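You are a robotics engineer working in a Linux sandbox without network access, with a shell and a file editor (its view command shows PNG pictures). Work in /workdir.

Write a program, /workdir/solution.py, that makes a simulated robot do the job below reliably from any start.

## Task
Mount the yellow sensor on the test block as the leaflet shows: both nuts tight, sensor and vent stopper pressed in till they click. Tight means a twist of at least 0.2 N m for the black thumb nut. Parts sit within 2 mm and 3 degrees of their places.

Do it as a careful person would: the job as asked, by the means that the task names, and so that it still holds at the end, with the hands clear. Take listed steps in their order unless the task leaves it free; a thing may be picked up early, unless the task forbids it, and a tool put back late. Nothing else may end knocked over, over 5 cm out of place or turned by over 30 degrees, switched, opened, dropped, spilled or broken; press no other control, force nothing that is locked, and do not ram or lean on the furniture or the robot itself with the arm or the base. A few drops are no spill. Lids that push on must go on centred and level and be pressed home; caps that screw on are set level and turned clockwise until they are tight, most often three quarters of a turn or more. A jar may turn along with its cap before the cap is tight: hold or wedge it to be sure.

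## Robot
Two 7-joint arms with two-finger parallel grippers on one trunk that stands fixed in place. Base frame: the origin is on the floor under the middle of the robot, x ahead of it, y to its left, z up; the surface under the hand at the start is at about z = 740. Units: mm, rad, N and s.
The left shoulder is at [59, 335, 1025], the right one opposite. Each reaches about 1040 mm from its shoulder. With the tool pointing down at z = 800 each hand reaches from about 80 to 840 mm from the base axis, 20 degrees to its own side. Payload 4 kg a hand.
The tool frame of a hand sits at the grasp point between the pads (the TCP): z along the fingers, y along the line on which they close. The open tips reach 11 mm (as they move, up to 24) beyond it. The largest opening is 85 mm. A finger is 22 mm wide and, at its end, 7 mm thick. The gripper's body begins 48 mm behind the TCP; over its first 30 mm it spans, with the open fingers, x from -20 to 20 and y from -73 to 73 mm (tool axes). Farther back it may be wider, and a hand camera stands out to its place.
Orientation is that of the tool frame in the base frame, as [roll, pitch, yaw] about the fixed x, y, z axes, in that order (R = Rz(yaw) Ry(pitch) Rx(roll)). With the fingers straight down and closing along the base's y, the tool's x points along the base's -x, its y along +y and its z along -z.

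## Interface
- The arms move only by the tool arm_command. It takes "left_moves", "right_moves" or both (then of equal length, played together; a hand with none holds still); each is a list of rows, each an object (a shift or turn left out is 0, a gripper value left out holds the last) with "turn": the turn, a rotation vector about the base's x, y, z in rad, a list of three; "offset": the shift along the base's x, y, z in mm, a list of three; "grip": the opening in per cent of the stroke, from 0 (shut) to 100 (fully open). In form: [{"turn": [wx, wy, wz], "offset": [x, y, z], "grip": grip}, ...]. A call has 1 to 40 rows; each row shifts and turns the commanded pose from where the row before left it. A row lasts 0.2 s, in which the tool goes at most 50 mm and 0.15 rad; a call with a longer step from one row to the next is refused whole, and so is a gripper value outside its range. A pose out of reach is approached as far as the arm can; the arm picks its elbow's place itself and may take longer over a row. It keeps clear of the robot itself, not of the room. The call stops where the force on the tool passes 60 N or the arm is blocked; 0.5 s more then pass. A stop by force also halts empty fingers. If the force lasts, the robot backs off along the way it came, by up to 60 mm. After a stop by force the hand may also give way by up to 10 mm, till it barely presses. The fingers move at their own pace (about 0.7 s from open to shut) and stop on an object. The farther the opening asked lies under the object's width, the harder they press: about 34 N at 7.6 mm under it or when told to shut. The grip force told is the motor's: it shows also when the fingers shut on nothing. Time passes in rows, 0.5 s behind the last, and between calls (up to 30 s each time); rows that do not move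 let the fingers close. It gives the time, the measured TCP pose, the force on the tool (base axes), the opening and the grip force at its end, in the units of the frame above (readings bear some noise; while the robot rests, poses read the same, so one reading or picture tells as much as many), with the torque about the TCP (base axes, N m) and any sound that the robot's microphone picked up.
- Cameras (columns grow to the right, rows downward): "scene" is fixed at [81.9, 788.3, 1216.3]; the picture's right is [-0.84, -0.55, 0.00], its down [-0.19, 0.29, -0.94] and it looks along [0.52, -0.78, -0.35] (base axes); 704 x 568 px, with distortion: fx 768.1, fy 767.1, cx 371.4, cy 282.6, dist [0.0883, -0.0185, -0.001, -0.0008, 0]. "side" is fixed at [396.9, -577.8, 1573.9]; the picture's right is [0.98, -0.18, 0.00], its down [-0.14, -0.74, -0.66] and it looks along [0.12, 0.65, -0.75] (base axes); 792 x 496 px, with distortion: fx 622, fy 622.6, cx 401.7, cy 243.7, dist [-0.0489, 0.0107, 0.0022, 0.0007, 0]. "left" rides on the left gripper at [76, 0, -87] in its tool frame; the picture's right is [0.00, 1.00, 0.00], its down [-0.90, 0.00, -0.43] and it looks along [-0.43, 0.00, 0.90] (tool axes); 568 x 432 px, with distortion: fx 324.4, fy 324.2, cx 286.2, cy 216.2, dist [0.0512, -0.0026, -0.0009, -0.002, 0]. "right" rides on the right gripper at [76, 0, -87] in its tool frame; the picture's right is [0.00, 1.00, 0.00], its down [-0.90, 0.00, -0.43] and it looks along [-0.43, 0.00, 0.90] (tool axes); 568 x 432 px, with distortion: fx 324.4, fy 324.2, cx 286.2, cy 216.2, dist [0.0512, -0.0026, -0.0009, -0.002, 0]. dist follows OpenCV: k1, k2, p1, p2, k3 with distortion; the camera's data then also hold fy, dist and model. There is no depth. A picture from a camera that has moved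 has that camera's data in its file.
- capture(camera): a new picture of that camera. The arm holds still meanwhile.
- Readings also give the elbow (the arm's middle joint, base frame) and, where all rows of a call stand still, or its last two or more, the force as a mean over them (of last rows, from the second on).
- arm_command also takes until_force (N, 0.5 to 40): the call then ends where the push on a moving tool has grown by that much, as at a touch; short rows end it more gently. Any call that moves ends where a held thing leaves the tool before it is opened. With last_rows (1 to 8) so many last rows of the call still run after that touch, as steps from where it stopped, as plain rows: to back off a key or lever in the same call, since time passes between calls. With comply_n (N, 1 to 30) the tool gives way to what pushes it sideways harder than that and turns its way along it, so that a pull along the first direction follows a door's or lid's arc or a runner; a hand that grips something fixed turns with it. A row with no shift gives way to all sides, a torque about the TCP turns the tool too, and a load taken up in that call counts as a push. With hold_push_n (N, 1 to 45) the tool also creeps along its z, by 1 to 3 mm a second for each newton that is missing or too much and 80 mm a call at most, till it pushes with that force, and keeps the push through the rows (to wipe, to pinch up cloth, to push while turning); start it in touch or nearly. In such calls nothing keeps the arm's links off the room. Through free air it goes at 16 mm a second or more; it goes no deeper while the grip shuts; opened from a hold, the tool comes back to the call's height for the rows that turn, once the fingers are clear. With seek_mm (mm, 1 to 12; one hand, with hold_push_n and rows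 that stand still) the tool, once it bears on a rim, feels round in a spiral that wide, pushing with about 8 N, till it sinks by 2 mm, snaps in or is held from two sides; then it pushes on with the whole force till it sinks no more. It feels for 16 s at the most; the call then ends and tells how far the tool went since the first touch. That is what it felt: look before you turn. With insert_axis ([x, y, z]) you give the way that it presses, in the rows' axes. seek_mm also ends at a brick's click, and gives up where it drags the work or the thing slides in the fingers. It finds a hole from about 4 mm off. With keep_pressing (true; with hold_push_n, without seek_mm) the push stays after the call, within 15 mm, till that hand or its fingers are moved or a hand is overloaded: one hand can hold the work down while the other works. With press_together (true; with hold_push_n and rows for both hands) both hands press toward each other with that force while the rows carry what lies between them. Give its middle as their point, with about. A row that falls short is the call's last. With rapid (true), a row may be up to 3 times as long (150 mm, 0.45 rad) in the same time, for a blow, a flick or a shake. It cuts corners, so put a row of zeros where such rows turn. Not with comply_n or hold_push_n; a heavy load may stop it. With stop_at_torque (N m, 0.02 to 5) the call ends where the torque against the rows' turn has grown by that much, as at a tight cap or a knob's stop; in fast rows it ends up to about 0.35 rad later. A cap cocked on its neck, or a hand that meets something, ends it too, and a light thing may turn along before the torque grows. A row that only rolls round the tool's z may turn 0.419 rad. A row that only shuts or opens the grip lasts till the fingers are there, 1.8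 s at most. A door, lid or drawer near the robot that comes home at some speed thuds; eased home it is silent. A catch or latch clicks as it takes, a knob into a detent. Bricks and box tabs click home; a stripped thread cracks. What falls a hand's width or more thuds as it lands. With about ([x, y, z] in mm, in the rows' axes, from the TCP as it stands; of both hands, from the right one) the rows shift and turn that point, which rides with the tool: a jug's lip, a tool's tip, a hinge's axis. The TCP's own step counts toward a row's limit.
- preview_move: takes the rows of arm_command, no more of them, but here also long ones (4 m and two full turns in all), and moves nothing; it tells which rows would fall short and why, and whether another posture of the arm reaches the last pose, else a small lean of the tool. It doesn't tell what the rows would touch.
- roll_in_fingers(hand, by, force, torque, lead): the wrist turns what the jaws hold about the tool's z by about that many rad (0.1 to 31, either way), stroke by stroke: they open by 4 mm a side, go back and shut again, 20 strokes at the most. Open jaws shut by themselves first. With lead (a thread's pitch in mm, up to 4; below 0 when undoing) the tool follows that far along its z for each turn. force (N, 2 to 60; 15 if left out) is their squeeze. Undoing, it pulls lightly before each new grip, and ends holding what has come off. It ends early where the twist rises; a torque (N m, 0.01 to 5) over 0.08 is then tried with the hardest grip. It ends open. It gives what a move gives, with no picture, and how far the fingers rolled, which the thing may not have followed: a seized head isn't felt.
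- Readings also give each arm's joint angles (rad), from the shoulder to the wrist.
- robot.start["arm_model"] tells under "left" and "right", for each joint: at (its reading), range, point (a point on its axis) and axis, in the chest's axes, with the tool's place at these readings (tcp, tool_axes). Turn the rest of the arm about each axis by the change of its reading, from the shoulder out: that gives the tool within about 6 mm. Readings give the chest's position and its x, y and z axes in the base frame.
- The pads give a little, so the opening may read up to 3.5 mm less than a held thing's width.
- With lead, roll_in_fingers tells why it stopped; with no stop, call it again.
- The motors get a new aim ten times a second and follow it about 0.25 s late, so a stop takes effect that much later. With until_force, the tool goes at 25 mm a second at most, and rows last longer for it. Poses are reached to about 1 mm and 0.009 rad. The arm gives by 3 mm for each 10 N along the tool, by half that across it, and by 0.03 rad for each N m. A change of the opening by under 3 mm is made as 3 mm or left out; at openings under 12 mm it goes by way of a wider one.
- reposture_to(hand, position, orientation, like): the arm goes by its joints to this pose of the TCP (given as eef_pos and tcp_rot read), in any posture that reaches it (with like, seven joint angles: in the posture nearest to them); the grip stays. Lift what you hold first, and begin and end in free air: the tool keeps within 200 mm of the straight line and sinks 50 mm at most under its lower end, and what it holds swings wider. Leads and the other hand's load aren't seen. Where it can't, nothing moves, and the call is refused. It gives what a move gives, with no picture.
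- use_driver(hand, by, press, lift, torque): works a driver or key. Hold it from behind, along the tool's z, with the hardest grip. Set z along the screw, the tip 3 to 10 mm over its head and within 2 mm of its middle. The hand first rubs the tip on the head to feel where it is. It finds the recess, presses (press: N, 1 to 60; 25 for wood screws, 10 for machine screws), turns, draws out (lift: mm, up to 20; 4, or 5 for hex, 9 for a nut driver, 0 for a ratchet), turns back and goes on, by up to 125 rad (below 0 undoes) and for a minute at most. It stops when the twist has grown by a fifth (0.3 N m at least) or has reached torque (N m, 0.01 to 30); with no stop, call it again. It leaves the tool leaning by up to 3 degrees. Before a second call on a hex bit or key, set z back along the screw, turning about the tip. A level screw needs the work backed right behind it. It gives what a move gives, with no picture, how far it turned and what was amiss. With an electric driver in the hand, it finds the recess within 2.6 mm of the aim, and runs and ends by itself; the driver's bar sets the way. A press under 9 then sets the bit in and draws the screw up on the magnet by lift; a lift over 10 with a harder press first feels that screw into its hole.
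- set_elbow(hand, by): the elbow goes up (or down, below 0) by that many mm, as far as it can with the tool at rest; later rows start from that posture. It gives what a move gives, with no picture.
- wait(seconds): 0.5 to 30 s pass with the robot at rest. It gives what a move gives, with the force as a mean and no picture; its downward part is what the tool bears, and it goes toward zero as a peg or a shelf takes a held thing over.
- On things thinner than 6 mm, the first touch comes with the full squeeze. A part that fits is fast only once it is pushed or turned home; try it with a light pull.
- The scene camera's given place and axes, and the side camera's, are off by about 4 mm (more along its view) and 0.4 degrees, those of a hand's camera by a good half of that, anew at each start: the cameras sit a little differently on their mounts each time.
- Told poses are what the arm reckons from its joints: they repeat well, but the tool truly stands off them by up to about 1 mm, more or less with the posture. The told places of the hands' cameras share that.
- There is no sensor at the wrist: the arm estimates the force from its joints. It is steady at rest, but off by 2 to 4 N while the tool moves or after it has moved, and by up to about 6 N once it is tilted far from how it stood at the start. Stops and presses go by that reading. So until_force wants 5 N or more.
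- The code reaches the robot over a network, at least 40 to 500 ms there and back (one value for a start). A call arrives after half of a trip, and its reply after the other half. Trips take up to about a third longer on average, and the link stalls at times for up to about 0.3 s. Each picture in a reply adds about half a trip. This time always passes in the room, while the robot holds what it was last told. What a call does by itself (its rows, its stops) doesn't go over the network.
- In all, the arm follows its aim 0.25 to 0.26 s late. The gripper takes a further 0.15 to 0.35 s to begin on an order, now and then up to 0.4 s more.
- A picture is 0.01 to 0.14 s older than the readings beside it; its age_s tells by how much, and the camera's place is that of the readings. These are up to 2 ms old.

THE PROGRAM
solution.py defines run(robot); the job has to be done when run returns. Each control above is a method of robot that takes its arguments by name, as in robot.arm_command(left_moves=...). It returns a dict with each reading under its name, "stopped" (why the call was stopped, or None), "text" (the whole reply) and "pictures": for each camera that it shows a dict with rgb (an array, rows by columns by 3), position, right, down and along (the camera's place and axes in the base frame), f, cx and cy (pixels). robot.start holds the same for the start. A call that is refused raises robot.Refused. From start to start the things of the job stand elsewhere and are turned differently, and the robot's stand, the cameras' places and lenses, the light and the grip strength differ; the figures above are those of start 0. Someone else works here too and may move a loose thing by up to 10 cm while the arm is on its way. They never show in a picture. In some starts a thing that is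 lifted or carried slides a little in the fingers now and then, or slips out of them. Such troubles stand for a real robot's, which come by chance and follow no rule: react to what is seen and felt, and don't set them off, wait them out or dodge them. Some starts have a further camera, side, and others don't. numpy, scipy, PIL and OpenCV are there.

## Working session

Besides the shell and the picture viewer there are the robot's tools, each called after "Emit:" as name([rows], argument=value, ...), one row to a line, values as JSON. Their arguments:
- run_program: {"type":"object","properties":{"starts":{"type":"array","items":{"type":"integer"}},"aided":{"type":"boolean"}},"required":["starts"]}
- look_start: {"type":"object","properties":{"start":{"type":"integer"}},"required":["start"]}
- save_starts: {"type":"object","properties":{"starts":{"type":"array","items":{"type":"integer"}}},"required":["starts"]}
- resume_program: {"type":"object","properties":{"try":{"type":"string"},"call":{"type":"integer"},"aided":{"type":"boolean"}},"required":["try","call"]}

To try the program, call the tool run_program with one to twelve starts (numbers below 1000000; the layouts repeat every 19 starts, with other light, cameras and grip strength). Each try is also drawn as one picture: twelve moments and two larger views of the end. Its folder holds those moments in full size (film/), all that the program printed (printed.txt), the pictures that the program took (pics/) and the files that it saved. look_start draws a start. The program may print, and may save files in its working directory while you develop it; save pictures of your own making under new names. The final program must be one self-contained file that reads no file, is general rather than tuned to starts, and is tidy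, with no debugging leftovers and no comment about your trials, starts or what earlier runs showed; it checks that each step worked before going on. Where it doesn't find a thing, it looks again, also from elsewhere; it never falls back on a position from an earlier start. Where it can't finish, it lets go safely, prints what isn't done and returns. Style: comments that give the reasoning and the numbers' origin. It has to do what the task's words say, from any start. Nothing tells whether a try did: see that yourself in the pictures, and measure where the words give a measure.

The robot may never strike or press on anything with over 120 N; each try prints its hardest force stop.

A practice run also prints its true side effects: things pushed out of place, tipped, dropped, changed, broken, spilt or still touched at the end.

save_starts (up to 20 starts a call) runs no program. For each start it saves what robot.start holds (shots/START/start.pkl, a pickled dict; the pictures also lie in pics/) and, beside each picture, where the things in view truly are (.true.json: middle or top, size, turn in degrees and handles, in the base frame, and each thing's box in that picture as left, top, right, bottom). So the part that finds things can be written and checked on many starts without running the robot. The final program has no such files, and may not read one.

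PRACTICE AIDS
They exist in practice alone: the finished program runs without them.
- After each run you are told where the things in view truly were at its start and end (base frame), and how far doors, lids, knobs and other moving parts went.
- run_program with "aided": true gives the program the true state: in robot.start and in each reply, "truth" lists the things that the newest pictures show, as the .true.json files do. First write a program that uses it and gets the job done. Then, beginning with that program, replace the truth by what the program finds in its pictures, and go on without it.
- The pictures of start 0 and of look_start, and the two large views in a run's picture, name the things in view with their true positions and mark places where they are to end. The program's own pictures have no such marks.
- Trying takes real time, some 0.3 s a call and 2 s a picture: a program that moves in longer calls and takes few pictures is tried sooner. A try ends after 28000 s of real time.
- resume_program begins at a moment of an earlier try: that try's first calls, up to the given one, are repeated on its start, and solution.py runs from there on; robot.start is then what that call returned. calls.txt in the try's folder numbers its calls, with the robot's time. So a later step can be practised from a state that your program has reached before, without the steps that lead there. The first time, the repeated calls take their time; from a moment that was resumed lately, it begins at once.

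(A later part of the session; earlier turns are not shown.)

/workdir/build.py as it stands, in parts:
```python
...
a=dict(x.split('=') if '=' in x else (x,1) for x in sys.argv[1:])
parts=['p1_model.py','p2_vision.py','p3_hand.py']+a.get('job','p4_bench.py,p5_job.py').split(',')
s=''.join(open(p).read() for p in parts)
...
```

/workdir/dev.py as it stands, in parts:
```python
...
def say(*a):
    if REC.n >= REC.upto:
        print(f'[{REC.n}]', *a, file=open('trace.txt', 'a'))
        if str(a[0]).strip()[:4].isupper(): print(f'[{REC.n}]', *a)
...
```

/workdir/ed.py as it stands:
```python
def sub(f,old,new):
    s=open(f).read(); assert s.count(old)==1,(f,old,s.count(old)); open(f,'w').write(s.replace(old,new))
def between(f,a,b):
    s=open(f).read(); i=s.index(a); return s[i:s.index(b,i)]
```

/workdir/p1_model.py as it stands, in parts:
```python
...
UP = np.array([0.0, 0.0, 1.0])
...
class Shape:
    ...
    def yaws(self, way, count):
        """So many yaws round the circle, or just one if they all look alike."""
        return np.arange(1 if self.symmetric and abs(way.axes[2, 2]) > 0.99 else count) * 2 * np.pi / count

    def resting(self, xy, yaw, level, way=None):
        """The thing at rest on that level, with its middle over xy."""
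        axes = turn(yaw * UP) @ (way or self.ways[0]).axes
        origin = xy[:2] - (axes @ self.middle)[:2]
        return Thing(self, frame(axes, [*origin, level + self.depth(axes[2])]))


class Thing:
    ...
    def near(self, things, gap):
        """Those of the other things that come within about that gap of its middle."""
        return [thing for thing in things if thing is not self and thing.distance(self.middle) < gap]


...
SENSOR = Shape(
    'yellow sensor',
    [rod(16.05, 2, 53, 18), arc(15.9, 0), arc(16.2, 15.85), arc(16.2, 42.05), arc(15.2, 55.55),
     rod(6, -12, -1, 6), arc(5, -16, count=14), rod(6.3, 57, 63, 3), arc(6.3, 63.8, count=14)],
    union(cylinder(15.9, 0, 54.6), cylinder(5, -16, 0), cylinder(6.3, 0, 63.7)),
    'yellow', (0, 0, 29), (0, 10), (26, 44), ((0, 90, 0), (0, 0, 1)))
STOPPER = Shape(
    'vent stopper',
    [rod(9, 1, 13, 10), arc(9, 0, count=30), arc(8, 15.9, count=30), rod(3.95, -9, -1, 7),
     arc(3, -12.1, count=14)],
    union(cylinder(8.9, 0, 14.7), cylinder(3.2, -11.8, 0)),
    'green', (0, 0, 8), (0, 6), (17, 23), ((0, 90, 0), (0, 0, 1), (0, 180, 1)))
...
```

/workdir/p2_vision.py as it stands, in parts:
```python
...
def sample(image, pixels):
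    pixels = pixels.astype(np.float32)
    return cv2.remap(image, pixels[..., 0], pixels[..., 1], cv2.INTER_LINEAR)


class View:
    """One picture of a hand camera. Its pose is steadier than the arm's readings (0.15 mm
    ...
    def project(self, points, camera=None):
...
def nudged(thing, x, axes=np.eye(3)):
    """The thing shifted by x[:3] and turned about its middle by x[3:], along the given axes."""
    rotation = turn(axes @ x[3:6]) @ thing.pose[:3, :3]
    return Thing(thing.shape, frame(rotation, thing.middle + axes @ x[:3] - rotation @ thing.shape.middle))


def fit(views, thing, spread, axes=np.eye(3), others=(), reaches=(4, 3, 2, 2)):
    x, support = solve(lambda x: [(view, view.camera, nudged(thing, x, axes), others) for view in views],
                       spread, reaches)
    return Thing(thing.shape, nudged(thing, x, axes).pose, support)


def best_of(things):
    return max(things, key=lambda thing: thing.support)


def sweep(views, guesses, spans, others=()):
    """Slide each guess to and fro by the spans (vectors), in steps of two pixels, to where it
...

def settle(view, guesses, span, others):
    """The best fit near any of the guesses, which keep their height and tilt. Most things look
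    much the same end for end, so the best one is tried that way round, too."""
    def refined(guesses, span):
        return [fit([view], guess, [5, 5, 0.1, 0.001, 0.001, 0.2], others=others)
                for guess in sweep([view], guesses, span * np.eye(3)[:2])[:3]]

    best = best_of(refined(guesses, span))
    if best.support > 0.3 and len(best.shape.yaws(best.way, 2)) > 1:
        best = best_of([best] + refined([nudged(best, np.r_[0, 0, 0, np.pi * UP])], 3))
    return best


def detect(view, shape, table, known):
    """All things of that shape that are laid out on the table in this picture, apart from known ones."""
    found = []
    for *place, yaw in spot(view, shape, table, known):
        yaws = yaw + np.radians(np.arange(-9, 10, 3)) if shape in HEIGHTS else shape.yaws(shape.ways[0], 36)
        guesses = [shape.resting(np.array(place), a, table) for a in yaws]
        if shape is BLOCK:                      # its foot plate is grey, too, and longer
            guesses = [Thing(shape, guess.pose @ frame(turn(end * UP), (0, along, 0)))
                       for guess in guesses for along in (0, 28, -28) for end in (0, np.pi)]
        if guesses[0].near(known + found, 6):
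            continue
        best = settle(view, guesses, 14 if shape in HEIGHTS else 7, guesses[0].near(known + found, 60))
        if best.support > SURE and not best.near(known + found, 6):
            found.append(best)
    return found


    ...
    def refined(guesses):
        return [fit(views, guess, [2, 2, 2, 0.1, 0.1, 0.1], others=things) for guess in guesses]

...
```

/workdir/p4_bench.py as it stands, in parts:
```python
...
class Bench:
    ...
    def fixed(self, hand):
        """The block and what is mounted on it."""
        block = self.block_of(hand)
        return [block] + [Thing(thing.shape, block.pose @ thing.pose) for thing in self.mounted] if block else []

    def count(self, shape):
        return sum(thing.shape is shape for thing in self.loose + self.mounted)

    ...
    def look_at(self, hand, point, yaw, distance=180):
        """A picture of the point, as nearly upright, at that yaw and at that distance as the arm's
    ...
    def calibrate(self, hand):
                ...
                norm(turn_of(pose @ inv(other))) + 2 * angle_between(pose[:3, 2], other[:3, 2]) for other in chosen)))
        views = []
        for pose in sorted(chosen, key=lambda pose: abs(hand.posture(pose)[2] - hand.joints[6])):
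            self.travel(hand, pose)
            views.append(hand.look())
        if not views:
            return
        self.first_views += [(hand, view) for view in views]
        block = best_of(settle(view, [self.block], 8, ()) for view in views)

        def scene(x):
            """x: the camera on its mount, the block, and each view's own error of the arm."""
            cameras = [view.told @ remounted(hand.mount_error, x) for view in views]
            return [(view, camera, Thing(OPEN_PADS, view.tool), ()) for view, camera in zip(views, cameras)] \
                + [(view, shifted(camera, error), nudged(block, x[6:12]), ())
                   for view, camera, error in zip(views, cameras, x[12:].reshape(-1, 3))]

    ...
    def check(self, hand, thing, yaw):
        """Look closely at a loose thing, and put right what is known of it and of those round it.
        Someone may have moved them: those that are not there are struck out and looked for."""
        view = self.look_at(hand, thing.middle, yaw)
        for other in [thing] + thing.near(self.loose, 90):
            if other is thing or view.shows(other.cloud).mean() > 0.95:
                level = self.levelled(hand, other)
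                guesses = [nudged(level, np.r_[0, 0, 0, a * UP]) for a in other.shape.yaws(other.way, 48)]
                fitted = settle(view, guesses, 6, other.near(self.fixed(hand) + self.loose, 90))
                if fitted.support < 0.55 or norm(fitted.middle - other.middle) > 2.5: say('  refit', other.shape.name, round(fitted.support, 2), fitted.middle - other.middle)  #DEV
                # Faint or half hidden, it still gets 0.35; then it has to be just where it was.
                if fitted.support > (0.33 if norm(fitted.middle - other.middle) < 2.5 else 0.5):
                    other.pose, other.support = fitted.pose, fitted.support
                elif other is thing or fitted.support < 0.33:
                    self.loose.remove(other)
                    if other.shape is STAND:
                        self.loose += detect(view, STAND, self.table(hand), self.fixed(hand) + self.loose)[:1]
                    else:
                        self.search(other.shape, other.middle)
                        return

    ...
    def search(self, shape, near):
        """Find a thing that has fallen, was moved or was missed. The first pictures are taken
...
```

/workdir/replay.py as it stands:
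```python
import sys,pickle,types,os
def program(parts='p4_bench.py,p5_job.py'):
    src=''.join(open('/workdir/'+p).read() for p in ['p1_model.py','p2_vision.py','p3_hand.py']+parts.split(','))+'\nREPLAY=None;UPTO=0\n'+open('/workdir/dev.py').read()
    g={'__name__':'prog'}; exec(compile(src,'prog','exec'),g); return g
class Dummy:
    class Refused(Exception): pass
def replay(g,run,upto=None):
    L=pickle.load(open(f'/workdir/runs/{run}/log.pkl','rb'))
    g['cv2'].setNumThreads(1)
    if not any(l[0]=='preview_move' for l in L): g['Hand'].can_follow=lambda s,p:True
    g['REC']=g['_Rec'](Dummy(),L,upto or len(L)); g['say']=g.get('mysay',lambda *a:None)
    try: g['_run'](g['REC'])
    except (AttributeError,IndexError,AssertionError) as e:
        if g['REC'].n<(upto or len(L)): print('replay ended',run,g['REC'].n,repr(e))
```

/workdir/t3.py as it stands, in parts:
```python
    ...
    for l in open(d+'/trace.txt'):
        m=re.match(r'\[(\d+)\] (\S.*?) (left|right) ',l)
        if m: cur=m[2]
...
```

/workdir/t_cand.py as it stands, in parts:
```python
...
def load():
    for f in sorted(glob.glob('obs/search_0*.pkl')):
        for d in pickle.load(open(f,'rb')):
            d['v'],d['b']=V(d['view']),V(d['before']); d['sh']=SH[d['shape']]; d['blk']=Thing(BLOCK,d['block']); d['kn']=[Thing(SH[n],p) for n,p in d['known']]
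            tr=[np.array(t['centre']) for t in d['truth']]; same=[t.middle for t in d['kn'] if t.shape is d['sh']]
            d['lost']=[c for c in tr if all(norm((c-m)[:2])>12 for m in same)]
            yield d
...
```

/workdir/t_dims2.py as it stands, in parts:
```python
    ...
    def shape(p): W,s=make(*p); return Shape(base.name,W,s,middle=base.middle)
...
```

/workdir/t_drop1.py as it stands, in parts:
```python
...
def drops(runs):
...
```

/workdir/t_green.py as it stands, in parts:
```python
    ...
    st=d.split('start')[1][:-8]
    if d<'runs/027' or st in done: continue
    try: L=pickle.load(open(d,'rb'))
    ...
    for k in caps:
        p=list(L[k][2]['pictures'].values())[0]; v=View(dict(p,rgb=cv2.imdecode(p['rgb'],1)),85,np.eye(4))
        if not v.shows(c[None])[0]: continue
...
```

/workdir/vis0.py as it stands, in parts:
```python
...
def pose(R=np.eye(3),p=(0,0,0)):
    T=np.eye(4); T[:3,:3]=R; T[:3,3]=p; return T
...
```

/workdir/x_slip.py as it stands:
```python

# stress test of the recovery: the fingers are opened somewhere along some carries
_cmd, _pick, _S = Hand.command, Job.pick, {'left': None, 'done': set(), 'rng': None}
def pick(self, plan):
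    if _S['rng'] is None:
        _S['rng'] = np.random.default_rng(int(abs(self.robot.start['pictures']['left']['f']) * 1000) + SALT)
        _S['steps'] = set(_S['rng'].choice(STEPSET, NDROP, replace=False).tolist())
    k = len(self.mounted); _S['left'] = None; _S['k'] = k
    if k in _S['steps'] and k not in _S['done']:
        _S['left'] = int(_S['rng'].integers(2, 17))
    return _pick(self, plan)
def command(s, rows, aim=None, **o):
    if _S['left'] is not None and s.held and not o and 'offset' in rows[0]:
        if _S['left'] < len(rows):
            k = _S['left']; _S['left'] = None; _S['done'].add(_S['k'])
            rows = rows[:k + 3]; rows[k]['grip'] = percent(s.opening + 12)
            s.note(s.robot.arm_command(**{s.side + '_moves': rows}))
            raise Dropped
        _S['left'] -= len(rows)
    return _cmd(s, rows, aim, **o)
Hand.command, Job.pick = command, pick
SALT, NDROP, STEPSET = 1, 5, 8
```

View /workdir/v/a.png

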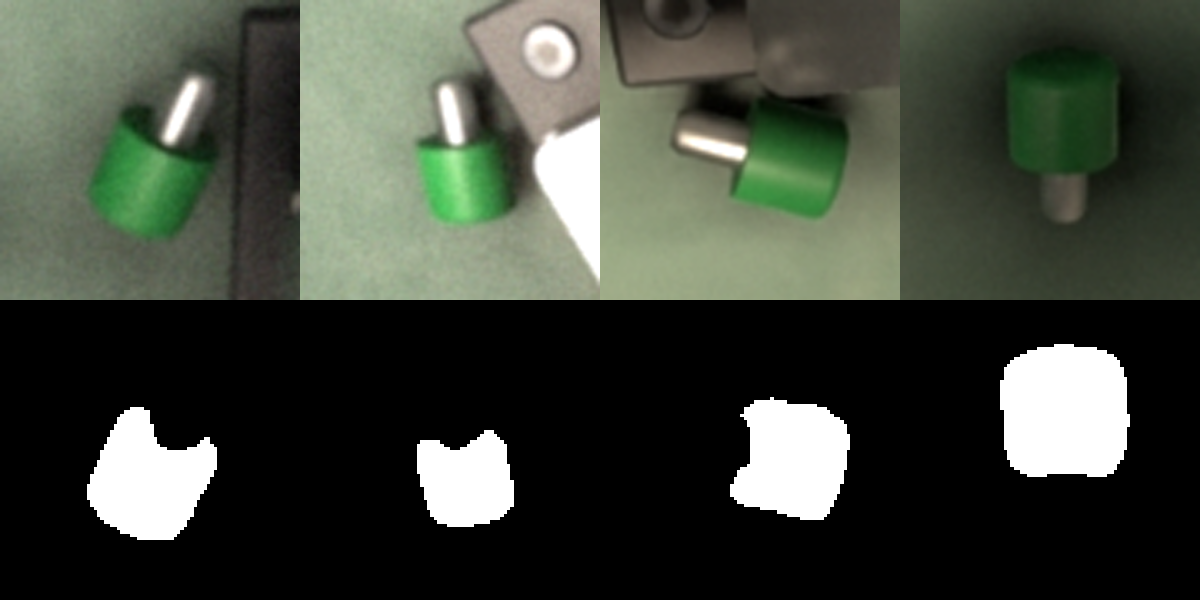

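```bash
cd /workdir; cat > t_flip.py <<'E'
from replay import *
import numpy as np,glob,cv2,re
g=program(); globals().update({k:v for k,v in g.items() if not k.startswith('__')})
cv2.setNumThreads(1)
def on_table(v,t):
    return sample(v.colours['table'].astype(np.float32),v.project(t.cloud)[None]).mean()
sh={'sto':STOPPER,'sen':SENSOR}[sys.argv[1]]; o=[]
for d in sorted(glob.glob('runs/0[234]*_start*/trace.txt')):
    if d<'runs/027': continue
    ns=[int(l[1:l.index(']')]) for l in open(d) if re.search(sh.name+' (left|right)',l)]
    if not ns: continue
    L=pickle.load(open(d[:-9]+'log.pkl','rb'))
    for n in ns:
        k=max(k for k in range(n+1) if L[k][0]=='capture'); p=list(L[k][2]['pictures'].values())[0]; v=View(dict(p,rgb=cv2.imdecode(p['rgb'],1)),85,np.eye(4))
        T=[t for j in range(k+1,k+4) for t in L[j][2].get('truth',[]) if sh.name in t['name']]
        if not T or abs(T[0]['tilt']-90)>5 or T[0]['centre'][2]>760: continue
        t=T[0]; yaw=np.radians(t['yaw']); c=np.array(t['centre'])+5.5*np.array([np.cos(yaw),np.sin(yaw),0])
        G=[sh.resting(c,a,740.7) for a in sh.yaws(sh.ways[0],48)]
        F=[fit([v],q,[5,5,.1,.001,.001,.2]) for q in sweep([v],G,6*np.eye(3)[:2])[:10]]
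        F+=[fit([v],sweep([v],[nudged(q,np.r_[0,0,0,np.pi*UP])],3*np.eye(3)[:2])[0],[5,5,.1,.001,.001,.2]) for q in F[:2]]
        good=[q for q in F if q.pose[:2,2]@[np.cos(yaw),np.sin(yaw)]>0.97]; bad=[q for q in F if q not in good]
        if not good: o.append('NOGOOD'); continue
        if not bad: continue
        f=lambda w:max(q.support-w*on_table(v,q) for q in good)-max(q.support-w*on_table(v,q) for q in bad)
        o.append((round(f(0),2),round(float(f(1)),2)))
print(sys.argv[1],sorted([x for x in o if x!='NOGOOD']),o.count('NOGOOD'))
E
(python3 t_flip.py sto > v/d0.txt 2>&1 & python3 t_flip.py sen > v/d1.txt 2>&1; wait); cat v/d0.txt v/d1.txt
```

```text
sto [(np.float32(-0.41), -0.57), (np.float32(-0.36), -0.43), (np.float32(-0.36), -0.39), (np.float32(-0.31), -0.36), (np.float32(-0.31), -0.35), (np.float32(-0.29), -0.32), (np.float32(-0.29), -0.32), (np.float32(-0.21), -0.24), (np.float32(-0.09), -0.09), (np.float32(-0.04), -0.04), (np.float32(0.0), -0.42), (np.float32(-0.0), -0.0), (np.float32(0.04), 0.21), (np.float32(0.07), 0.1), (np.float32(0.08), 0.14), (np.float32(0.12), 0.12), (np.float32(0.14), 0.15), (np.float32(0.17), 0.18), (np.float32(0.17), 0.19), (np.float32(0.17), 0.2), (np.float32(0.17), 0.2), (np.float32(0.18), 0.22), (np.float32(0.18), 0.22), (np.float32(0.18), 0.22), (np.float32(0.19), 0.21), (np.float32(0.19), 0.23), (np.float32(0.21), 0.21), (np.float32(0.21), 0.24), (np.float32(0.21), 0.24), (np.float32(0.21), 0.26), (np.float32(0.22), 0.27), (np.float32(0.23), 0.26), (np.float32(0.24), 0.22), (np.float32(0.24), 0.28), (np.float32(0.25), 0.27), (np.float32(0.25), 0.3), (np.float32(0.25), 0.31), (np.float32(0.26), 0.29), (np.float32(0.26), 0.29), (np.float32(0.27), 0.34), (np.float32(0.28), 0.28), (np.float32(0.3), 0.3)] 17
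sen [(np.float32(0.04), 0.03), (np.float32(0.06), 0.1), (np.float32(0.06), 0.13), (np.float32(0.08), 0.08), (np.float32(0.11), 0.19), (np.float32(0.12), 0.17), (np.float32(0.16), 0.19), (np.float32(0.18), 0.25), (np.float32(0.19), 0.23), (np.float32(0.19), 0.28), (np.float32(0.21), 0.23), (np.float32(0.23), 0.26), (np.float32(0.23), 0.29), (np.float32(0.25), 0.24), (np.float32(0.25), 0.3), (np.float32(0.26), 0.29), (np.float32(0.26), 0.29), (np.float32(0.26), 0.31), (np.float32(0.26), 0.32), (np.float32(0.27), 0.26), (np.float32(0.27), 0.33), (np.float32(0.28), 0.29), (np.float32(0.28), 0.3), (np.float32(0.28), 0.3), (np.float32(0.28), 0.31), (np.float32(0.29), 0.32), (np.float32(0.3), 0.31), (np.float32(0.3), 0.34)] 20
```

```bash
cd /workdir; python3 - <<'E'
from ed import *
sub('t_flip.py',"good=[q for q in F if q.pose[:2,2]@[np.cos(yaw),np.sin(yaw)]>0.97]; bad=[q for q in F if q not in good]","B=best_of(F); good=[q for q in F if q.pose[:3,2]@B.pose[:3,2]>0.8]; bad=[q for q in F if q not in good]")
sub('t_flip.py',"c=np.array(t['centre'])+5.5*np.array([np.cos(yaw),np.sin(yaw),0])","c=np.array([l for l in open(d) if l.startswith(f'[{n}] '+sh.name)][0].split('[')[2].split(']')[0].split(),float)")
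sub('t_flip.py',"(round(f(0),2),round(float(f(1)),2))","(round(float(f(0)),2),round(float(f(1)),2))")
E
(python3 t_flip.py sto > v/d0.txt 2>&1 & python3 t_flip.py sen > v/d1.txt 2>&1; wait); cat v/d0.txt v/d1.txt
```

```text
sto [(0.07, 0.1), (0.09, 0.07), (0.09, 0.15), (0.1, 0.1), (0.1, 0.11), (0.1, 0.12), (0.1, 0.12), (0.13, 0.16), (0.14, 0.13), (0.14, 0.15), (0.16, 0.23), (0.17, 0.18), (0.17, 0.19), (0.17, 0.19), (0.17, 0.19), (0.17, 0.2), (0.17, 0.21), (0.18, 0.2), (0.18, 0.21), (0.18, 0.21), (0.18, 0.22), (0.18, 0.23), (0.19, 0.21), (0.19, 0.23), (0.2, 0.21), (0.2, 0.21), (0.2, 0.23), (0.2, 0.24), (0.21, 0.21), (0.21, 0.23), (0.21, 0.23), (0.21, 0.24), (0.21, 0.25), (0.21, 0.26), (0.22, 0.27), (0.22, 0.27), (0.23, 0.26), (0.23, 0.27), (0.24, 0.22), (0.24, 0.28), (0.25, 0.27), (0.25, 0.29), (0.25, 0.3), (0.25, 0.31), (0.26, 0.29), (0.26, 0.29), (0.27, 0.28), (0.27, 0.3), (0.27, 0.34), (0.28, 0.28), (0.29, 0.34), (0.29, 0.37), (0.3, 0.3), (0.3, 0.34), (0.31, 0.33), (0.31, 0.34), (0.31, 0.36), (0.33, 0.36), (0.34, 0.4)] 0
sen [(0.03, 0.05), (0.04, 0.03), (0.06, 0.13), (0.06, 0.14), (0.08, 0.08), (0.1, 0.17), (0.11, 0.12), (0.11, 0.19), (0.13, 0.17), (0.14, 0.16), (0.16, 0.19), (0.16, 0.19), (0.16, 0.21), (0.16, 0.22), (0.16, 0.24), (0.17, 0.23), (0.18, 0.21), (0.18, 0.23), (0.18, 0.25), (0.19, 0.28), (0.2, 0.21), (0.21, 0.23), (0.21, 0.3), (0.22, 0.26), (0.22, 0.29), (0.23, 0.26), (0.23, 0.29), (0.23, 0.31), (0.24, 0.31), (0.24, 0.32), (0.24, 0.32), (0.25, 0.24), (0.25, 0.27), (0.25, 0.29), (0.25, 0.3), (0.26, 0.29), (0.26, 0.29), (0.27, 0.26), (0.27, 0.3), (0.28, 0.29), (0.28, 0.3), (0.28, 0.3), (0.28, 0.3), (0.28, 0.31), (0.29, 0.31), (0.29, 0.32), (0.29, 0.32), (0.3, 0.31)] 0
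```

```bash
cd /workdir; python3 - <<'E'
from ed import *
f='p2_vision.py'
sub(f,'def settle(view, guesses, span, others):','def settle(views, guesses, span, others):')
sub(f,'''        return [fit([view], guess, [5, 5, 0.1, 0.001, 0.001, 0.2], others=others)
                for guess in sweep([view], guesses, span * np.eye(3)[:2])[:3]]
''','''        return [fit(views, guess, [5, 5, 0.1, 0.001, 0.001, 0.2], others=others)
                for guess in sweep(views, guesses, span * np.eye(3)[:2])[:3]]
''')
sub(f,'''        best = best_of([best] + refined([nudged(best, np.r_[0, 0, 0, np.pi * UP])], 3))
''','''        if len(views) > 1: say('  flip', best.shape.name, round(best.support, 2), round(best_of(refined([nudged(best, np.r_[0, 0, 0, np.pi * UP])], 3)).support, 2))  #DEV
        best = best_of([best] + refined([nudged(best, np.r_[0, 0, 0, np.pi * UP])], 3))
''')
sub(f,'best = settle(view, guesses, 14','best = settle([view], guesses, 14')
f='p4_bench.py'
sub(f,'settle(view, [self.block], 8, ())','settle([view], [self.block], 8, ())')
sub(f,'''        Someone may have moved them: those that are not there are struck out and looked for."""
        view = self.look_at(hand, thing.middle, yaw)
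''','''        Someone may have moved them: those that are not there are struck out and looked for.
        Sensor and stopper are seen from the side, too, which tells their ends apart best."""
        views = [self.look_at(hand, thing.middle, yaw + spin) for spin in ((np.pi / 2, 0) if thing.shape.lying else (0,))]
        view = views[-1]
''')
sub(f,'''                fitted = settle(view, guesses, 6, other.near(self.fixed(hand) + self.loose, 90))
''','''                fitted = settle(views if other is thing else [view], guesses, 6, other.near(self.fixed(hand) + self.loose, 90))
''')
E
sed -i 's/^SALT, NDROP, STEPSET = .*/SALT, NDROP, STEPSET = 2, 2, [6, 7]/' x_slip.py; python3 build.py job=p4_bench.py,p5_job.py,x_slip.py
```

```text
(no output)
```

Emit:
run_program(starts=[37,38,39,40,41,42], aided=true)

```text
start 37: the program ran to its end; ended at 1288 s after 486 calls; force stops 0; side effects: none; picture: runs/043_start37/film.png
truly, at the start (base frame, mm): centring ring middle [507.0, 184.0, 745.0], turned -169.0 degrees; adapter flange middle [628.0, 283.0, 755.0], turned -115.0 degrees; claw clamp middle [564.0, -190.0, 749.0], turned 48.0 degrees; claw clamp middle [658.0, -223.0, 749.0], turned -175.0 degrees; black thumb nut middle [736.0, -180.0, 748.0], turned -61.0 degrees; black thumb nut middle [625.0, -139.0, 748.0], turned 180.0 degrees; yellow sensor middle [472.0, 69.0, 756.0], turned 5.0 degrees; vent stopper middle [672.0, -97.0, 749.0], turned 108.0 degrees
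truly, at the end (base frame, mm): centring ring middle [629.0, 80.0, 776.0], turned -171.0 degrees; adapter flange middle [630.0, 80.0, 793.0], turned -126.0 degrees; claw clamp middle [630.0, 116.0, 783.0], turned 91.0 degrees; claw clamp middle [630.0, 44.0, 783.0], turned -90.0 degrees; black thumb nut middle [630.0, 38.0, 800.0], turned -92.0 degrees; black thumb nut middle [630.0, 122.0, 800.0], turned -171.0 degrees; yellow sensor middle [630.0, 80.0, 832.0], turned -76.0 degrees; vent stopper middle [630.0, -12.0, 776.0], turned -28.0 degrees; silver end plate middle [480.0, -610.0, 755.0], turned -90.0 degrees; black middle plate middle [480.0, -730.0, 745.0], turned -90.0 degrees; red scrap tray middle [660.0, 560.0, 754.0], turned -90.0 degrees; thin stator middle [580.0, -730.0, 749.0], turned -90.0 degrees
[168] DROPPED claw clamp [  16. -176.   39.] (630,116,783 y91 t0) (665,-163,755 y-124 t64)
[216] DROPPED claw clamp [ -86. -158.   37.] (630,116,783 y91 t0) (514,-135,749 y-59 t0)
[372] DROPPED yellow sensor [-37. -10.  84.] (553,24,765 y-129 t65)
[437] DROPPED vent stopper [-129. -185.  -18.] (500,-152,749 y-34 t91)
cpu 157 calls 486

start 38: the program ran to its end; ended at 1053 s after 437 calls; force stops 0; side effects: none; picture: runs/043_start38/film.png
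truly, at the start (base frame, mm): centring ring middle [493.0, 49.0, 745.0], turned -60.0 degrees; adapter flange middle [673.0, 326.0, 755.0], turned -147.0 degrees; claw clamp middle [418.0, -34.0, 749.0], turned -99.0 degrees; claw clamp middle [766.0, 4.0, 749.0], turned -40.0 degrees; black thumb nut middle [754.0, -143.0, 748.0], turned 97.0 degrees; black thumb nut middle [771.0, -255.0, 748.0], turned -82.0 degrees; yellow sensor middle [504.0, 150.0, 756.0], turned -67.0 degrees; vent stopper middle [519.0, 213.0, 749.0], turned -120.0 degrees; sensor stand middle [770.0, 240.0, 751.0], turned -90.0 degrees
truly, at the end (base frame, mm): centring ring middle [630.0, 130.0, 776.0], turned -45.0 degrees; adapter flange middle [630.0, 130.0, 793.0], turned -163.0 degrees; claw clamp middle [630.0, 94.0, 783.0], turned -90.0 degrees; claw clamp middle [630.0, 166.0, 783.0], turned 90.0 degrees; black thumb nut middle [630.0, 172.0, 800.0], turned 141.0 degrees; black thumb nut middle [630.0, 88.0, 800.0], turned -53.0 degrees; yellow sensor middle [630.0, 130.0, 832.0], turned -63.0 degrees; vent stopper middle [630.0, 38.0, 776.0], turned -17.0 degrees; silver end plate middle [480.0, -560.0, 755.0], turned -90.0 degrees; black middle plate middle [480.0, -680.0, 745.0], turned -90.0 degrees; thin stator middle [580.0, -680.0, 749.0], turned -90.0 degrees; red scrap tray middle [660.0, 610.0, 754.0], turned -90.0 degrees; thick stator middle [680.0, -680.0, 753.0], turned -90.0 degrees
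[296] DROPPED yellow sensor [-31.  18.  89.] (533,157,757 y168 t88)
[373] DROPPED vent stopper [-77.  18.  49.] (544,177,749 y-131 t91)
cpu 95 calls 437

start 39: the program ran to its end; ended at 982 s after 387 calls; force stops 0; side effects: none; picture: runs/043_start39/film.png
truly, at the start (base frame, mm): centring ring middle [598.0, 299.0, 745.0], turned 165.0 degrees; adapter flange middle [521.0, 110.0, 755.0], turned 71.0 degrees; claw clamp middle [790.0, -56.0, 749.0], turned 123.0 degrees; claw clamp middle [536.0, -226.0, 749.0], turned -44.0 degrees; black thumb nut middle [544.0, 19.0, 748.0], turned 21.0 degrees; black thumb nut middle [704.0, -222.0, 748.0], turned -175.0 degrees; yellow sensor middle [684.0, 323.0, 756.0], turned 61.0 degrees; vent stopper middle [674.0, 360.0, 749.0], turned 86.0 degrees; sensor stand middle [770.0, 190.0, 751.0], turned -90.0 degrees; red scrap tray middle [660.0, 560.0, 754.0], turned -90.0 degrees
truly, at the end (base frame, mm): centring ring middle [630.0, 81.0, 776.0], turned 104.0 degrees; adapter flange middle [630.0, 80.0, 793.0], turned 71.0 degrees; claw clamp middle [630.0, 116.0, 783.0], turned 90.0 degrees; claw clamp middle [630.0, 44.0, 783.0], turned -90.0 degrees; black thumb nut middle [630.0, 122.0, 800.0], turned -7.0 degrees; black thumb nut middle [630.0, 38.0, 800.0], turned 171.0 degrees; yellow sensor middle [630.0, 80.0, 832.0], turned -141.0 degrees; vent stopper middle [630.0, -12.0, 776.0], turned -35.0 degrees; silver end plate middle [480.0, -610.0, 755.0], turned -90.0 degrees; black middle plate middle [480.0, -730.0, 745.0], turned -90.0 degrees; red scrap tray middle [660.0, 560.0, 754.0], turned -90.0 degrees; thin stator middle [580.0, -730.0, 749.0], turned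 -90.0 degrees
[70] DROPPED centring ring [-14. 117.  48.] (626,225,745 y147 t0)
[281] DROPPED yellow sensor [-99. 215.   7.] (514,274,756 y-170 t90)
[340] DROPPED vent stopper [-100.  254.    1.] (538,300,749 y6 t91)
cpu 99 calls 387

start 40: the program ran to its end; ended at 878 s after 333 calls; force stops 0; side effects: none; picture: runs/043_start40/film.png
truly, at the start (base frame, mm): centring ring middle [724.0, -15.0, 745.0], turned -35.0 degrees; adapter flange middle [453.0, -29.0, 755.0], turned -57.0 degrees; claw clamp middle [709.0, -98.0, 749.0], turned -29.0 degrees; claw clamp middle [534.0, -284.0, 749.0], turned 49.0 degrees; black thumb nut middle [604.0, -329.0, 748.0], turned 143.0 degrees; black thumb nut middle [716.0, -164.0, 748.0], turned 144.0 degrees; yellow sensor middle [620.0, 231.0, 756.0], turned -82.0 degrees; vent stopper middle [521.0, 266.0, 749.0], turned -129.0 degrees; sensor stand middle [720.0, 90.0, 751.0], turned -90.0 degrees
truly, at the end (base frame, mm): centring ring middle [580.0, -20.0, 776.0], turned 9.0 degrees; adapter flange middle [580.0, -20.0, 793.0], turned -57.0 degrees; claw clamp middle [580.0, 16.0, 783.0], turned 90.0 degrees; claw clamp middle [580.0, -55.0, 783.0], turned -90.0 degrees; black thumb nut middle [580.0, -62.0, 800.0], turned 165.0 degrees; black thumb nut middle [580.0, 22.0, 800.0], turned 123.0 degrees; yellow sensor middle [203.0, 1224.0, 756.0], turned 110.0 degrees; vent stopper middle [535.0, 305.0, 749.0], turned 133.0 degrees; red scrap tray middle [610.0, 460.0, 754.0], turned -90.0 degrees; silver end plate middle [430.0, -710.0, 755.0], turned -90.0 degrees; black middle plate middle [430.0, -830.0, 745.0], turned -90.0 degrees
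[252] DROPPED yellow sensor [11. 76. 87.] (497,208,762 y-79 t87)
Stopped: the yellow sensor was not found. Not mounted: yellow sensor, vent stopper
cpu 59 calls 333

start 41: the program ran to its end; ended at 1065 s after 347 calls; force stops 0; side effects: none; picture: runs/043_start41/film.png
truly, at the start (base frame, mm): centring ring middle [606.0, 397.0, 745.0], turned 62.0 degrees; adapter flange middle [386.0, 175.0, 755.0], turned -159.0 degrees; claw clamp middle [672.0, 48.0, 749.0], turned -107.0 degrees; claw clamp middle [716.0, -115.0, 749.0], turned -169.0 degrees; black thumb nut middle [462.0, 58.0, 748.0], turned 178.0 degrees; black thumb nut middle [656.0, -127.0, 748.0], turned 30.0 degrees; yellow sensor middle [605.0, 282.0, 756.0], turned -169.0 degrees; vent stopper middle [453.0, 357.0, 749.0], turned -61.0 degrees
truly, at the end (base frame, mm): centring ring middle [580.0, 130.0, 776.0], turned 61.0 degrees; adapter flange middle [580.0, 130.0, 793.0], turned -174.0 degrees; claw clamp middle [580.0, 167.0, 783.0], turned 90.0 degrees; claw clamp middle [579.0, 94.0, 783.0], turned -91.0 degrees; black thumb nut middle [580.0, 172.0, 800.0], turned 157.0 degrees; black thumb nut middle [580.0, 88.0, 800.0], turned -7.0 degrees; yellow sensor middle [580.0, 130.0, 832.0], turned -76.0 degrees; vent stopper middle [580.0, 38.0, 776.0], turned -54.0 degrees; silver end plate middle [430.0, -560.0, 755.0], turned -90.0 degrees; black middle plate middle [430.0, -680.0, 745.0], turned -90.0 degrees; thin stator middle [530.0, -680.0, 749.0], turned -90.0 degrees; red scrap tray middle [610.0, 610.0, 754.0], turned -90.0 degrees; thick stator middle [630.0, -680.0, 753.0], turned -90.0 degrees
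[231] DROPPED yellow sensor [ 19. 155.  57.] (665,299,756 y103 t90)
[300] DROPPED vent stopper [-57.  67. 103.] (568,349,749 y154 t91)
cpu 63 calls 347

start 42: the program ran to its end; ended at 1007 s after 390 calls; force stops 0; side effects: none; picture: runs/043_start42/film.png
truly, at the start (base frame, mm): centring ring middle [452.0, 69.0, 745.0], turned 10.0 degrees; adapter flange middle [699.0, 71.0, 755.0], turned -57.0 degrees; claw clamp middle [775.0, 92.0, 749.0], turned 89.0 degrees; claw clamp middle [580.0, -109.0, 749.0], turned -29.0 degrees; black thumb nut middle [767.0, -290.0, 748.0], turned -98.0 degrees; black thumb nut middle [747.0, -40.0, 748.0], turned -29.0 degrees; yellow sensor middle [585.0, 336.0, 756.0], turned 62.0 degrees; vent stopper middle [761.0, 172.0, 749.0], turned 103.0 degrees; red scrap tray middle [610.0, 560.0, 754.0], turned -90.0 degrees; sensor stand middle [720.0, 190.0, 751.0], turned -90.0 degrees
truly, at the end (base frame, mm): centring ring middle [581.0, 80.0, 776.0], turned 6.0 degrees; adapter flange middle [580.0, 81.0, 793.0], turned -63.0 degrees; claw clamp middle [580.0, 44.0, 783.0], turned -93.0 degrees; claw clamp middle [580.0, 116.0, 783.0], turned 93.0 degrees; black thumb nut middle [580.0, 38.0, 800.0], turned -126.0 degrees; black thumb nut middle [580.0, 122.0, 800.0], turned 29.0 degrees; yellow sensor middle [580.0, 81.0, 832.0], turned 161.0 degrees; vent stopper middle [580.0, -12.0, 776.0], turned 144.0 degrees; silver end plate middle [430.0, -610.0, 755.0], turned -90.0 degrees; red scrap tray middle [610.0, 560.0, 754.0], turned -90.0 degrees; black middle plate middle [430.0, -730.0, 745.0], turned -90.0 degrees; thin stator middle [530.0, -730.0, 749.0], turned -90.0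 degrees; thick stator middle [630.0, -730.0, 753.0], turned -90.0 degrees
[259] DROPPED yellow sensor [-0. 15. 91.] (683,154,781 y-69 t124)
[347] DROPPED vent stopper [ -5. 230. -10.] (592,283,749 y108 t91)
cpu 87 calls 390
```

```bash
cd /workdir
c() { sed 's/np.float64//; s/array//' | cut -c1-230; }; awk -F'[][]' '$2>=60 && $2<=240' runs/043_start42/trace.txt | c; grep -h "flip\|VIA\|FLY\|BARRED" runs/043*/trace.txt | awk '{$1="";printf "%s;",$0}' | sed 's/flip//g; s/yellow//g; s/vent//g'
```

```text
[60]   in hand 0.68 0.69 0.69 [-0.28 -0.    0.51] [ 0.  -0.5  0. ] true [0.5 0.1 0.5] (580,80,791 y9 t1)
[64]   lowered [-0.36 -0.29  1.11] [-1.2 -1.3 10.3]
[71]   sits 0.79 [-0.27 -0.37 -0.32] [0.49 0.18 0.  ] (580,80,776 y9 t0)
[74] adapter flange left 0.28 [699.48  71.3  746.6 ] 0.83 err [0.5 0.3 0.6] w 22.8 lean [0. 0.] stage None
[79]   grip 22.7 19.2
[83]   in hand 0.82 0.82 0.82 [ 0.05 -0.05  0.04] [ 0.   0.2 -0. ] true [0.9 0.5 0.1] (580,80,809 y-57 t0)
[85]   lowered [-0.14 -0.19  0.13] [-0.9 -2.8  3.7]
[86]   in hand 0.84 0.84 0.85 [-0.11 -0.    0.13] [ 0.   0.2 -0. ] true [ 0.2 -0.1  0.5] (580,80,793 y-57 t0)
[86]   centre [-0.11 -0.19 -0.  ] [ 0.03  0.01 -0.04]
[91]   sits 0.76 [-0.01 -0.19  0.01] [ 0.13 -0.01  0.  ] (580,80,793 y-57 t0)
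[94] claw clamp left 0.19 [ 581.2  -109.79  752.55] 0.91 err [ 0.5 -0.4  0.5] w 30 lean [0. 0.] stage None
[99]   grip 30.1 17.0
[103]   in hand 0.75 0.77 0.77 [-0.6  -0.01  0.83] [ 0. -0. -0.] true [0.2 0.6 0.1] (775,92,749 y89 t0) (580,115,825 y90 t0)
[105]   lowered [-0.91  0.43 -2.74] [ 0.9 -1.   1.7]
[106]   in hand 0.78 0.78 0.78 [0.08 0.   0.01] [ 0.   0.3 -0. ] true [ 1.1  0.7 -0.1] (775,92,749 y89 t0) (579,116,799 y90 t0)
[110]   dropped 0.7 0.0 (775,92,749 y89 t0) (580,117,783 y90 t0)
[118]   sits 0.91 [-0.23 -0.23 -0.72] [0.16 0.06 0.1 ] (775,92,749 y89 t0) (580,117,783 y90 t0)
[121]   sits 0.75 [ 0.03 -0.16  0.07] [0.32 0.06 0.  ] (580,80,793 y-57 t0)
[124] claw clamp left 3.29 [774.8   93.54 752.55] 0.85 err [-0.2  0.8  0.6] w 33.7 lean [15. 15.] stage (([440., 240.]), 0)
[129]   grip 33.9 18.1
[133]   in hand 0.84 0.85 0.85 [-0.3  -0.07  0.35] [0.1 0.  0. ] true [ 1.6  0.4 -0.4] (438,241,775 y-30 t0) (580,117,783 y90 t0)
[140] claw clamp left 0.24 [439.69 240.66 752.54] 0.9 err [1.  0.  0.5] w 30 lean [0. 0.] stage None
[145]   grip 30.1 16.9
[149]   in hand 0.87 0.87 0.88 [-0.15  0.    0.51] [-0.  -0.2  0. ] true [0.4 0.2 0.1] (580,44,825 y-90 t0) (580,117,783 y90 t0)
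[151]   lowered [-0.39  0.22 -2.51] [ 0.4 -1.2  2. ]
[152]   in hand 0.83 0.83 0.83 [ 0.07 -0.01 -0.06] [ 0.  -0.3 -0. ] true [ 0.3  0.2 -0.4] (580,44,799 y-90 t0) (580,117,783 y90 t0)
[156]   dropped 0.7 0.1 (580,45,783 y-90 t0) (580,117,783 y90 t0)
[164]   sits 0.94 [ 0.47  0.05 -0.28] [-0.09  0.17  0.22] (580,45,783 y-90 t0) (580,117,783 y90 t0)
[167]   sits 0.76 [ 0.02  0.5  -0.33] [0.18 0.01 0.  ] (580,80,793 y-57 t0)
[172] thumb nut right 2.34 [747.44 -40.25 752.15] 0.77 err [ 0.4 -0.3  0.1] w 25.6 lean [15. 15.] stage (([ 500., -200.]), 0)
[177]   grip 25.0 17.0
[181]   in hand 0.69 0.7 0.72 [-0.44  0.06  0.17] [ 0.   1.7 -0. ] true [ 0.7 -0.4  0.5] (767,-290,748 y-98 t0) (499,-200,773 y31 t0)
[190] thumb nut left 0.23 [ 500.4  -199.34  752.56] 0.68 err [1.4 0.7 0.6] w 25.6 lean [0. 0.] stage None
[195]   grip 25.9 18.3
[199]   in hand 0.68 0.69 0.69 [-0.47 -0.07  0.16] [ 0.   0.5 -0. ] true [1.4 0.7 0.2] (767,-290,748 y-98 t0) (579,121,824 y61 t1)
[201]   lowered [-0.03 -0.15 -0.48] [ 3.  -1.2  4.2]
[204]   rolled 13.963  None (767,-290,748 y-98 t0) (580,122,804 y-19 t0)
[206]   rolled 15.708  None (767,-290,748 y-98 t0) (580,122,801 y161 t0)
[208]   rolled 8.308 the twist at the wrist rose to None (767,-290,748 y-98 t0) (580,122,800 y33 t0)
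[210]   rolled 0.035 the twist at the wrist rose to None (767,-290,748 y-98 t0) (580,122,800 y29 t0)
[214]   sits 0.82 [ 0.11  0.02 -0.35] [-0.34  0.13 -0.  ] (767,-290,748 y-98 t0) (580,122,800 y29 t0)
[219] thumb nut right 0.68 [ 767.44 -290.63  752.14] 0.82 err [ 0.4 -0.6  0.1] w 25.6 lean [0. 0.] stage None
[224]   grip 25.0 17.2
[228]   in hand 0.56 0.56 0.56 [-0.12  0.02  0.04] [ 0.  -0.6  0. ] true [ 0.8 -1.   0.2] (580,38,824 y-82 t0) (580,122,800 y29 t0)
[230]   lowered [-0.01 -0.54 -1.42] [0.  0.4 3.2]
[233]   rolled 17.453  None (580,38,803 y-1 t0) (580,122,800 y29 t0)
[235]   rolled 15.708  None (580,38,801 y179 t0) (580,122,800 y29 t0)
[237]   rolled 4.712 the twist at the wrist rose to None (580,38,800 y-115 t0) (580,122,800 y29 t0)
[239]   rolled 0.017 the twist at the wrist rose to None (580,38,800 y-126 t0) (580,122,800 y29 t0)
   sensor 0.66 0.42;   sensor 0.65 0.42;   sensor 0.71 0.15;   stopper 0.59 0.42;   stopper 0.54 0.32;   sensor 0.72 0.45;   sensor 0.69 0.45;   stopper 0.57 0.39;   stopper 0.51 0.38;   stopper 0.63 0.42;   sensor 0.71 0.44;   sensor 0.7 0.44;   stopper 0.64 0.42;   stopper 0.55 0.45;   sensor 0.71 0.43;   sensor 0.69 0.47;   sensor 0.67 0.45;   stopper 0.61 0.46;   stopper 0.66 0.48;   sensor 0.7 0.47;   sensor 0.71 0.24;   sensor 0.71 0.47;   stopper 0.63 0.43;   stopper 0.6 0.44;
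```

```bash
cd /workdir; python3 - <<'E'
import pickle,glob,numpy as np
for d in sorted(glob.glob('runs/0[234]*_start*/log.pkl')):
    if d<'runs/027': continue
    try: L=pickle.load(open(d,'rb'))
    except Exception: continue
    H={}
    for n,(name,k,r) in enumerate(L):
        for t in r.get('truth',[]):
            if 'clamp' in t['name'] and t['centre'][2]==783 and t['tilt']<2:
                h=H.setdefault(t['yaw']>0,[]); e=int(t['yaw']-90*np.sign(t['yaw']))
                if not h or h[-1][1]!=e or h[-1][2]!=(name=='roll_in_fingers' or h[-1][2]): h.append((n,e,name=='roll_in_fingers' or (h and h[-1][2]) or False))
    if H: print(d[6:8]+'_'+d[14:16].strip('/'),' | '.join(' '.join(('R' if r else '')+str(e) for n,e,r in h) for h in H.values()))
E
```

```text
27_0 1 R1 | 1 R1
27_10 3 -1 R-1 | 0 R0
27_12 0 R0 | 1 R0
27_5 -1 R-1 | 1 R1
27_8 2 R2 | -2 R-2
27_9 2 R2 | 0 R0
28_1 0 R0 | 0 R0
28_12 -2 0 R0 | 1 0 R-2
28_13 2 0 R0 | -1 0 R0
28_14 0 R0 | 1 0 R0
28_15 -1 0 R0 | -3 0 R0
28_16 2 0 R0 | -2 1 R1
29_17 -1 0 R0 | -2 0 R0
29_18 2 -1 R-1 | 2 0 R0
29_2 4 1 R1 | 1 0 R0
29_3 2 0 R0 | 2 0 R0
30_25 0 R0 | 0 R0
30_26 -1 1 R1 | -2 0 R0
30_30 2 0 R0 | -1 0 R0
32_19 1 0 R0 | -1 0 R0
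32_20 -3 0 R0 | 0 R0
32_21 0 R0 | 1 0 R0
32_22 0 1 0 R0 | 0 R0
32_23 2 0 R0 | 2 0 R0
32_24 2 0 R0 | -2 1 R1
33_21 0 R0 | 1 0 R0
34_22 0 1 0 R0 | 0 R0
35_27 0 | 0
35_28 -2 1 0 | 0
36_27 0 -2 0 R0 | -4 -1 -2 1 R1
36_28 0 R0 | 0 1 -2 0 R0
39_31 0 R0 | 1 0 R0
39_32 2 0 R0 | 2 0 R0 R-1
39_33 1 0 R0 | 1 0 R0
39_36 1 0 R0 | -2 0 R0
41_31 3 0 R0 | 0 R0
41_32 2 0 R0 | 2 0 R0
41_33 1 0 R0 | 0 R0
41_34 2 0 R0 | -3 0 R0
41_35 0 -1 R-1 | -2 0 R0
41_36 2 0 R0 | -2 0 R0
42_34 0 | 0
43_37 0 1 R1 | -2 0 R-1 R0
43_38 -1 0 R0 | 1 0 R0
43_39 0 R0 | -2 0 R0
43_40 -1 0 R0 | -1 0 R0
43_41 3 1 0 R0 | -3 -1 R-1
43_42 0 R0 R3 | 0 R0 R-3
```

```bash
cd /workdir; python3 - <<'E'
import pickle,glob,numpy as np
L=pickle.load(open('runs/043_start42/log.pkl','rb')); last=None
for n,(name,k,r) in enumerate(L):
    if n<200: continue
    T=sorted([(t['name'][-6:],*t['centre'],t['yaw'],t['tilt']) for t in r.get('truth',[]) if any(w in t['name'] for w in ('clamp','flange','ring'))])
    if T and T!=last: print(n,name,T); last=T
E
c() { sed 's/np.float64//; s/array//' | cut -c1-230; }; awk -F'[][]' '$2>=240' runs/043_start42/trace.txt | c
```

```text
200 arm_command [(' clamp', 580.0, 45.0, 783.0, -90.0, 0), (' clamp', 580.0, 117.0, 783.0, 90.0, 0), ('flange', 580.0, 80.0, 793.0, -57.0, 0), ('g ring', 580.0, 80.0, 776.0, 9.0, 0)]
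206 roll_in_fingers [(' clamp', 580.0, 44.0, 783.0, -93.0, 0), (' clamp', 580.0, 116.0, 783.0, 93.0, 0), ('flange', 580.0, 80.0, 793.0, -63.0, 0), ('g ring', 580.0, 80.0, 776.0, 6.0, 0)]
313 arm_command [(' clamp', 580.0, 44.0, 783.0, -93.0, 0), (' clamp', 580.0, 116.0, 783.0, 93.0, 0), ('flange', 580.0, 81.0, 793.0, -63.0, 0), ('g ring', 581.0, 80.0, 776.0, 6.0, 0)]
[243]   sits 0.85 [ 0.03 -0.03 -0.01] [-0.32 -0.56  0.  ] (580,38,800 y-126 t0) (580,122,800 y29 t0)
[251]   flip yellow sensor 0.7 0.47
[251] yellow sensor left 0.57 [587.54 340.65 756.63] 0.7 err [0.2 0.2 0.6] w 32 lean [30. 60.] stage None
[256]   grip 32.0 16.9
[259] DROPPED yellow sensor [-0. 15. 91.] (683,154,781 y-69 t124)
[269]   examine yellow sensor [672. 140. 750.] (0.73, (123.0), ([ 0.4, -0.4,  0.6])) (679,155,770 y-70 t123)
[275]   flip yellow sensor 0.71 0.24
[275] yellow sensor left 2.56 [675.23 154.32 767.88] 0.71 err [ 0.4 -0.2  0.6] w 32 lean [ 3. 30.] stage (([530., 320.]), 0)
[280]   grip 31.7 16.8
[284]   in hand 0.82 0.83 0.83 [ 0.08 -0.17 -0.26] [-0.1  0.2  0. ] true [0.1 0.4 0.9] (534,322,782 y-60 t90)
[294]   examine yellow sensor [530.   320.   756.71] (0.71, (90.0), ([0.8, 0.5, 0.8])) (533,323,756 y-60 t90)
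[302]   flip yellow sensor 0.71 0.47
[302] yellow sensor right 0.54 [529.77 320.41 756.36] 0.71 err [ 1.1 -0.1  0.4] w 32 lean [30. 60.] stage None
[307]   grip 32.0 17.1
[311]   in hand 0.79 0.8 0.8 [ 0.48 -0.06 -0.36] [-0.2  0.1  0. ] true [ 0.3 -0.6  0.5] (580,81,860 y161 t0)
[315]   lowered [0.37 0.39 0.41] [ 1.6  0.9 10.9]
[322]   sits 0.78 [0.47 1.47 1.5 ] [ 0.27 -0.05  0.  ] (580,81,833 y161 t0)
[326]   press 10 None [0.61 0.7  0.95] [-0.3 -2.4 10.2] (581,81,833 y161 t0)
[327]   press 24 snap [ 1.71  0.8  -0.15] [-2.3 -2.8 23.7] (581,81,832 y161 t1)
[331]   sits 0.76 [0.46 1.24 1.08] [0.33 0.03 0.  ] (580,81,832 y161 t0)
[339]   flip vent stopper 0.63 0.43
[339] vent stopper left 5.87 [760.21 178.43 749.57] 0.63 err [0.5 0.6 0.6] w 28 lean [8. 7.] stage (([530., 320.]), 0)
[344]   grip 28.2 17.0
[347] DROPPED vent stopper [ -5. 230. -10.] (592,283,749 y108 t91)
[357]   examine vent stopper [598.67 286.   750.  ] (0.55, (90.0), ([1.2, 0.6, 0.6])) (592,283,749 y108 t91)
[357]   examine vent stopper [598.83 270.14 775.  ] (0.55, (90.0), ([1.2, 0.7, 0.5])) (592,283,749 y108 t91)
[363]   flip vent stopper 0.6 0.44
[363] vent stopper left 1.98 [598.88 285.68 749.59] 0.6 err [1.2 0.6 0.6] w 17.8 lean [30. 60.] stage None
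[368]   grip 17.6 17.4
[372]   in hand 0.83 0.85 0.85 [ 0.16  0.02 -0.15] [ 0.   0.4 -0. ] true [ 1.  -0.   1.3] (580,-11,799 y144 t2)
[374]   lowered [0.11 0.11 0.1 ] [ 0.1  0.4 10.2]
[379]   sits 0.87 [-0.35 -0.63 -0.39] [-0.06 -0.52  0.  ] (580,-12,777 y144 t0)
[383]   press 10 None [ 0.19 -0.15  0.44] [-0.5 -0.5  9.7] (580,-12,777 y144 t0)
[384]   press 24 snap [ 0.19 -0.35 -0.46] [-6.4  2.7 23.5] (580,-12,776 y144 t1)
[388]   sits 0.83 [-0.35 -0.19 -0.28] [-0.09 -0.3   0.  ] (580,-12,776 y144 t0)
```

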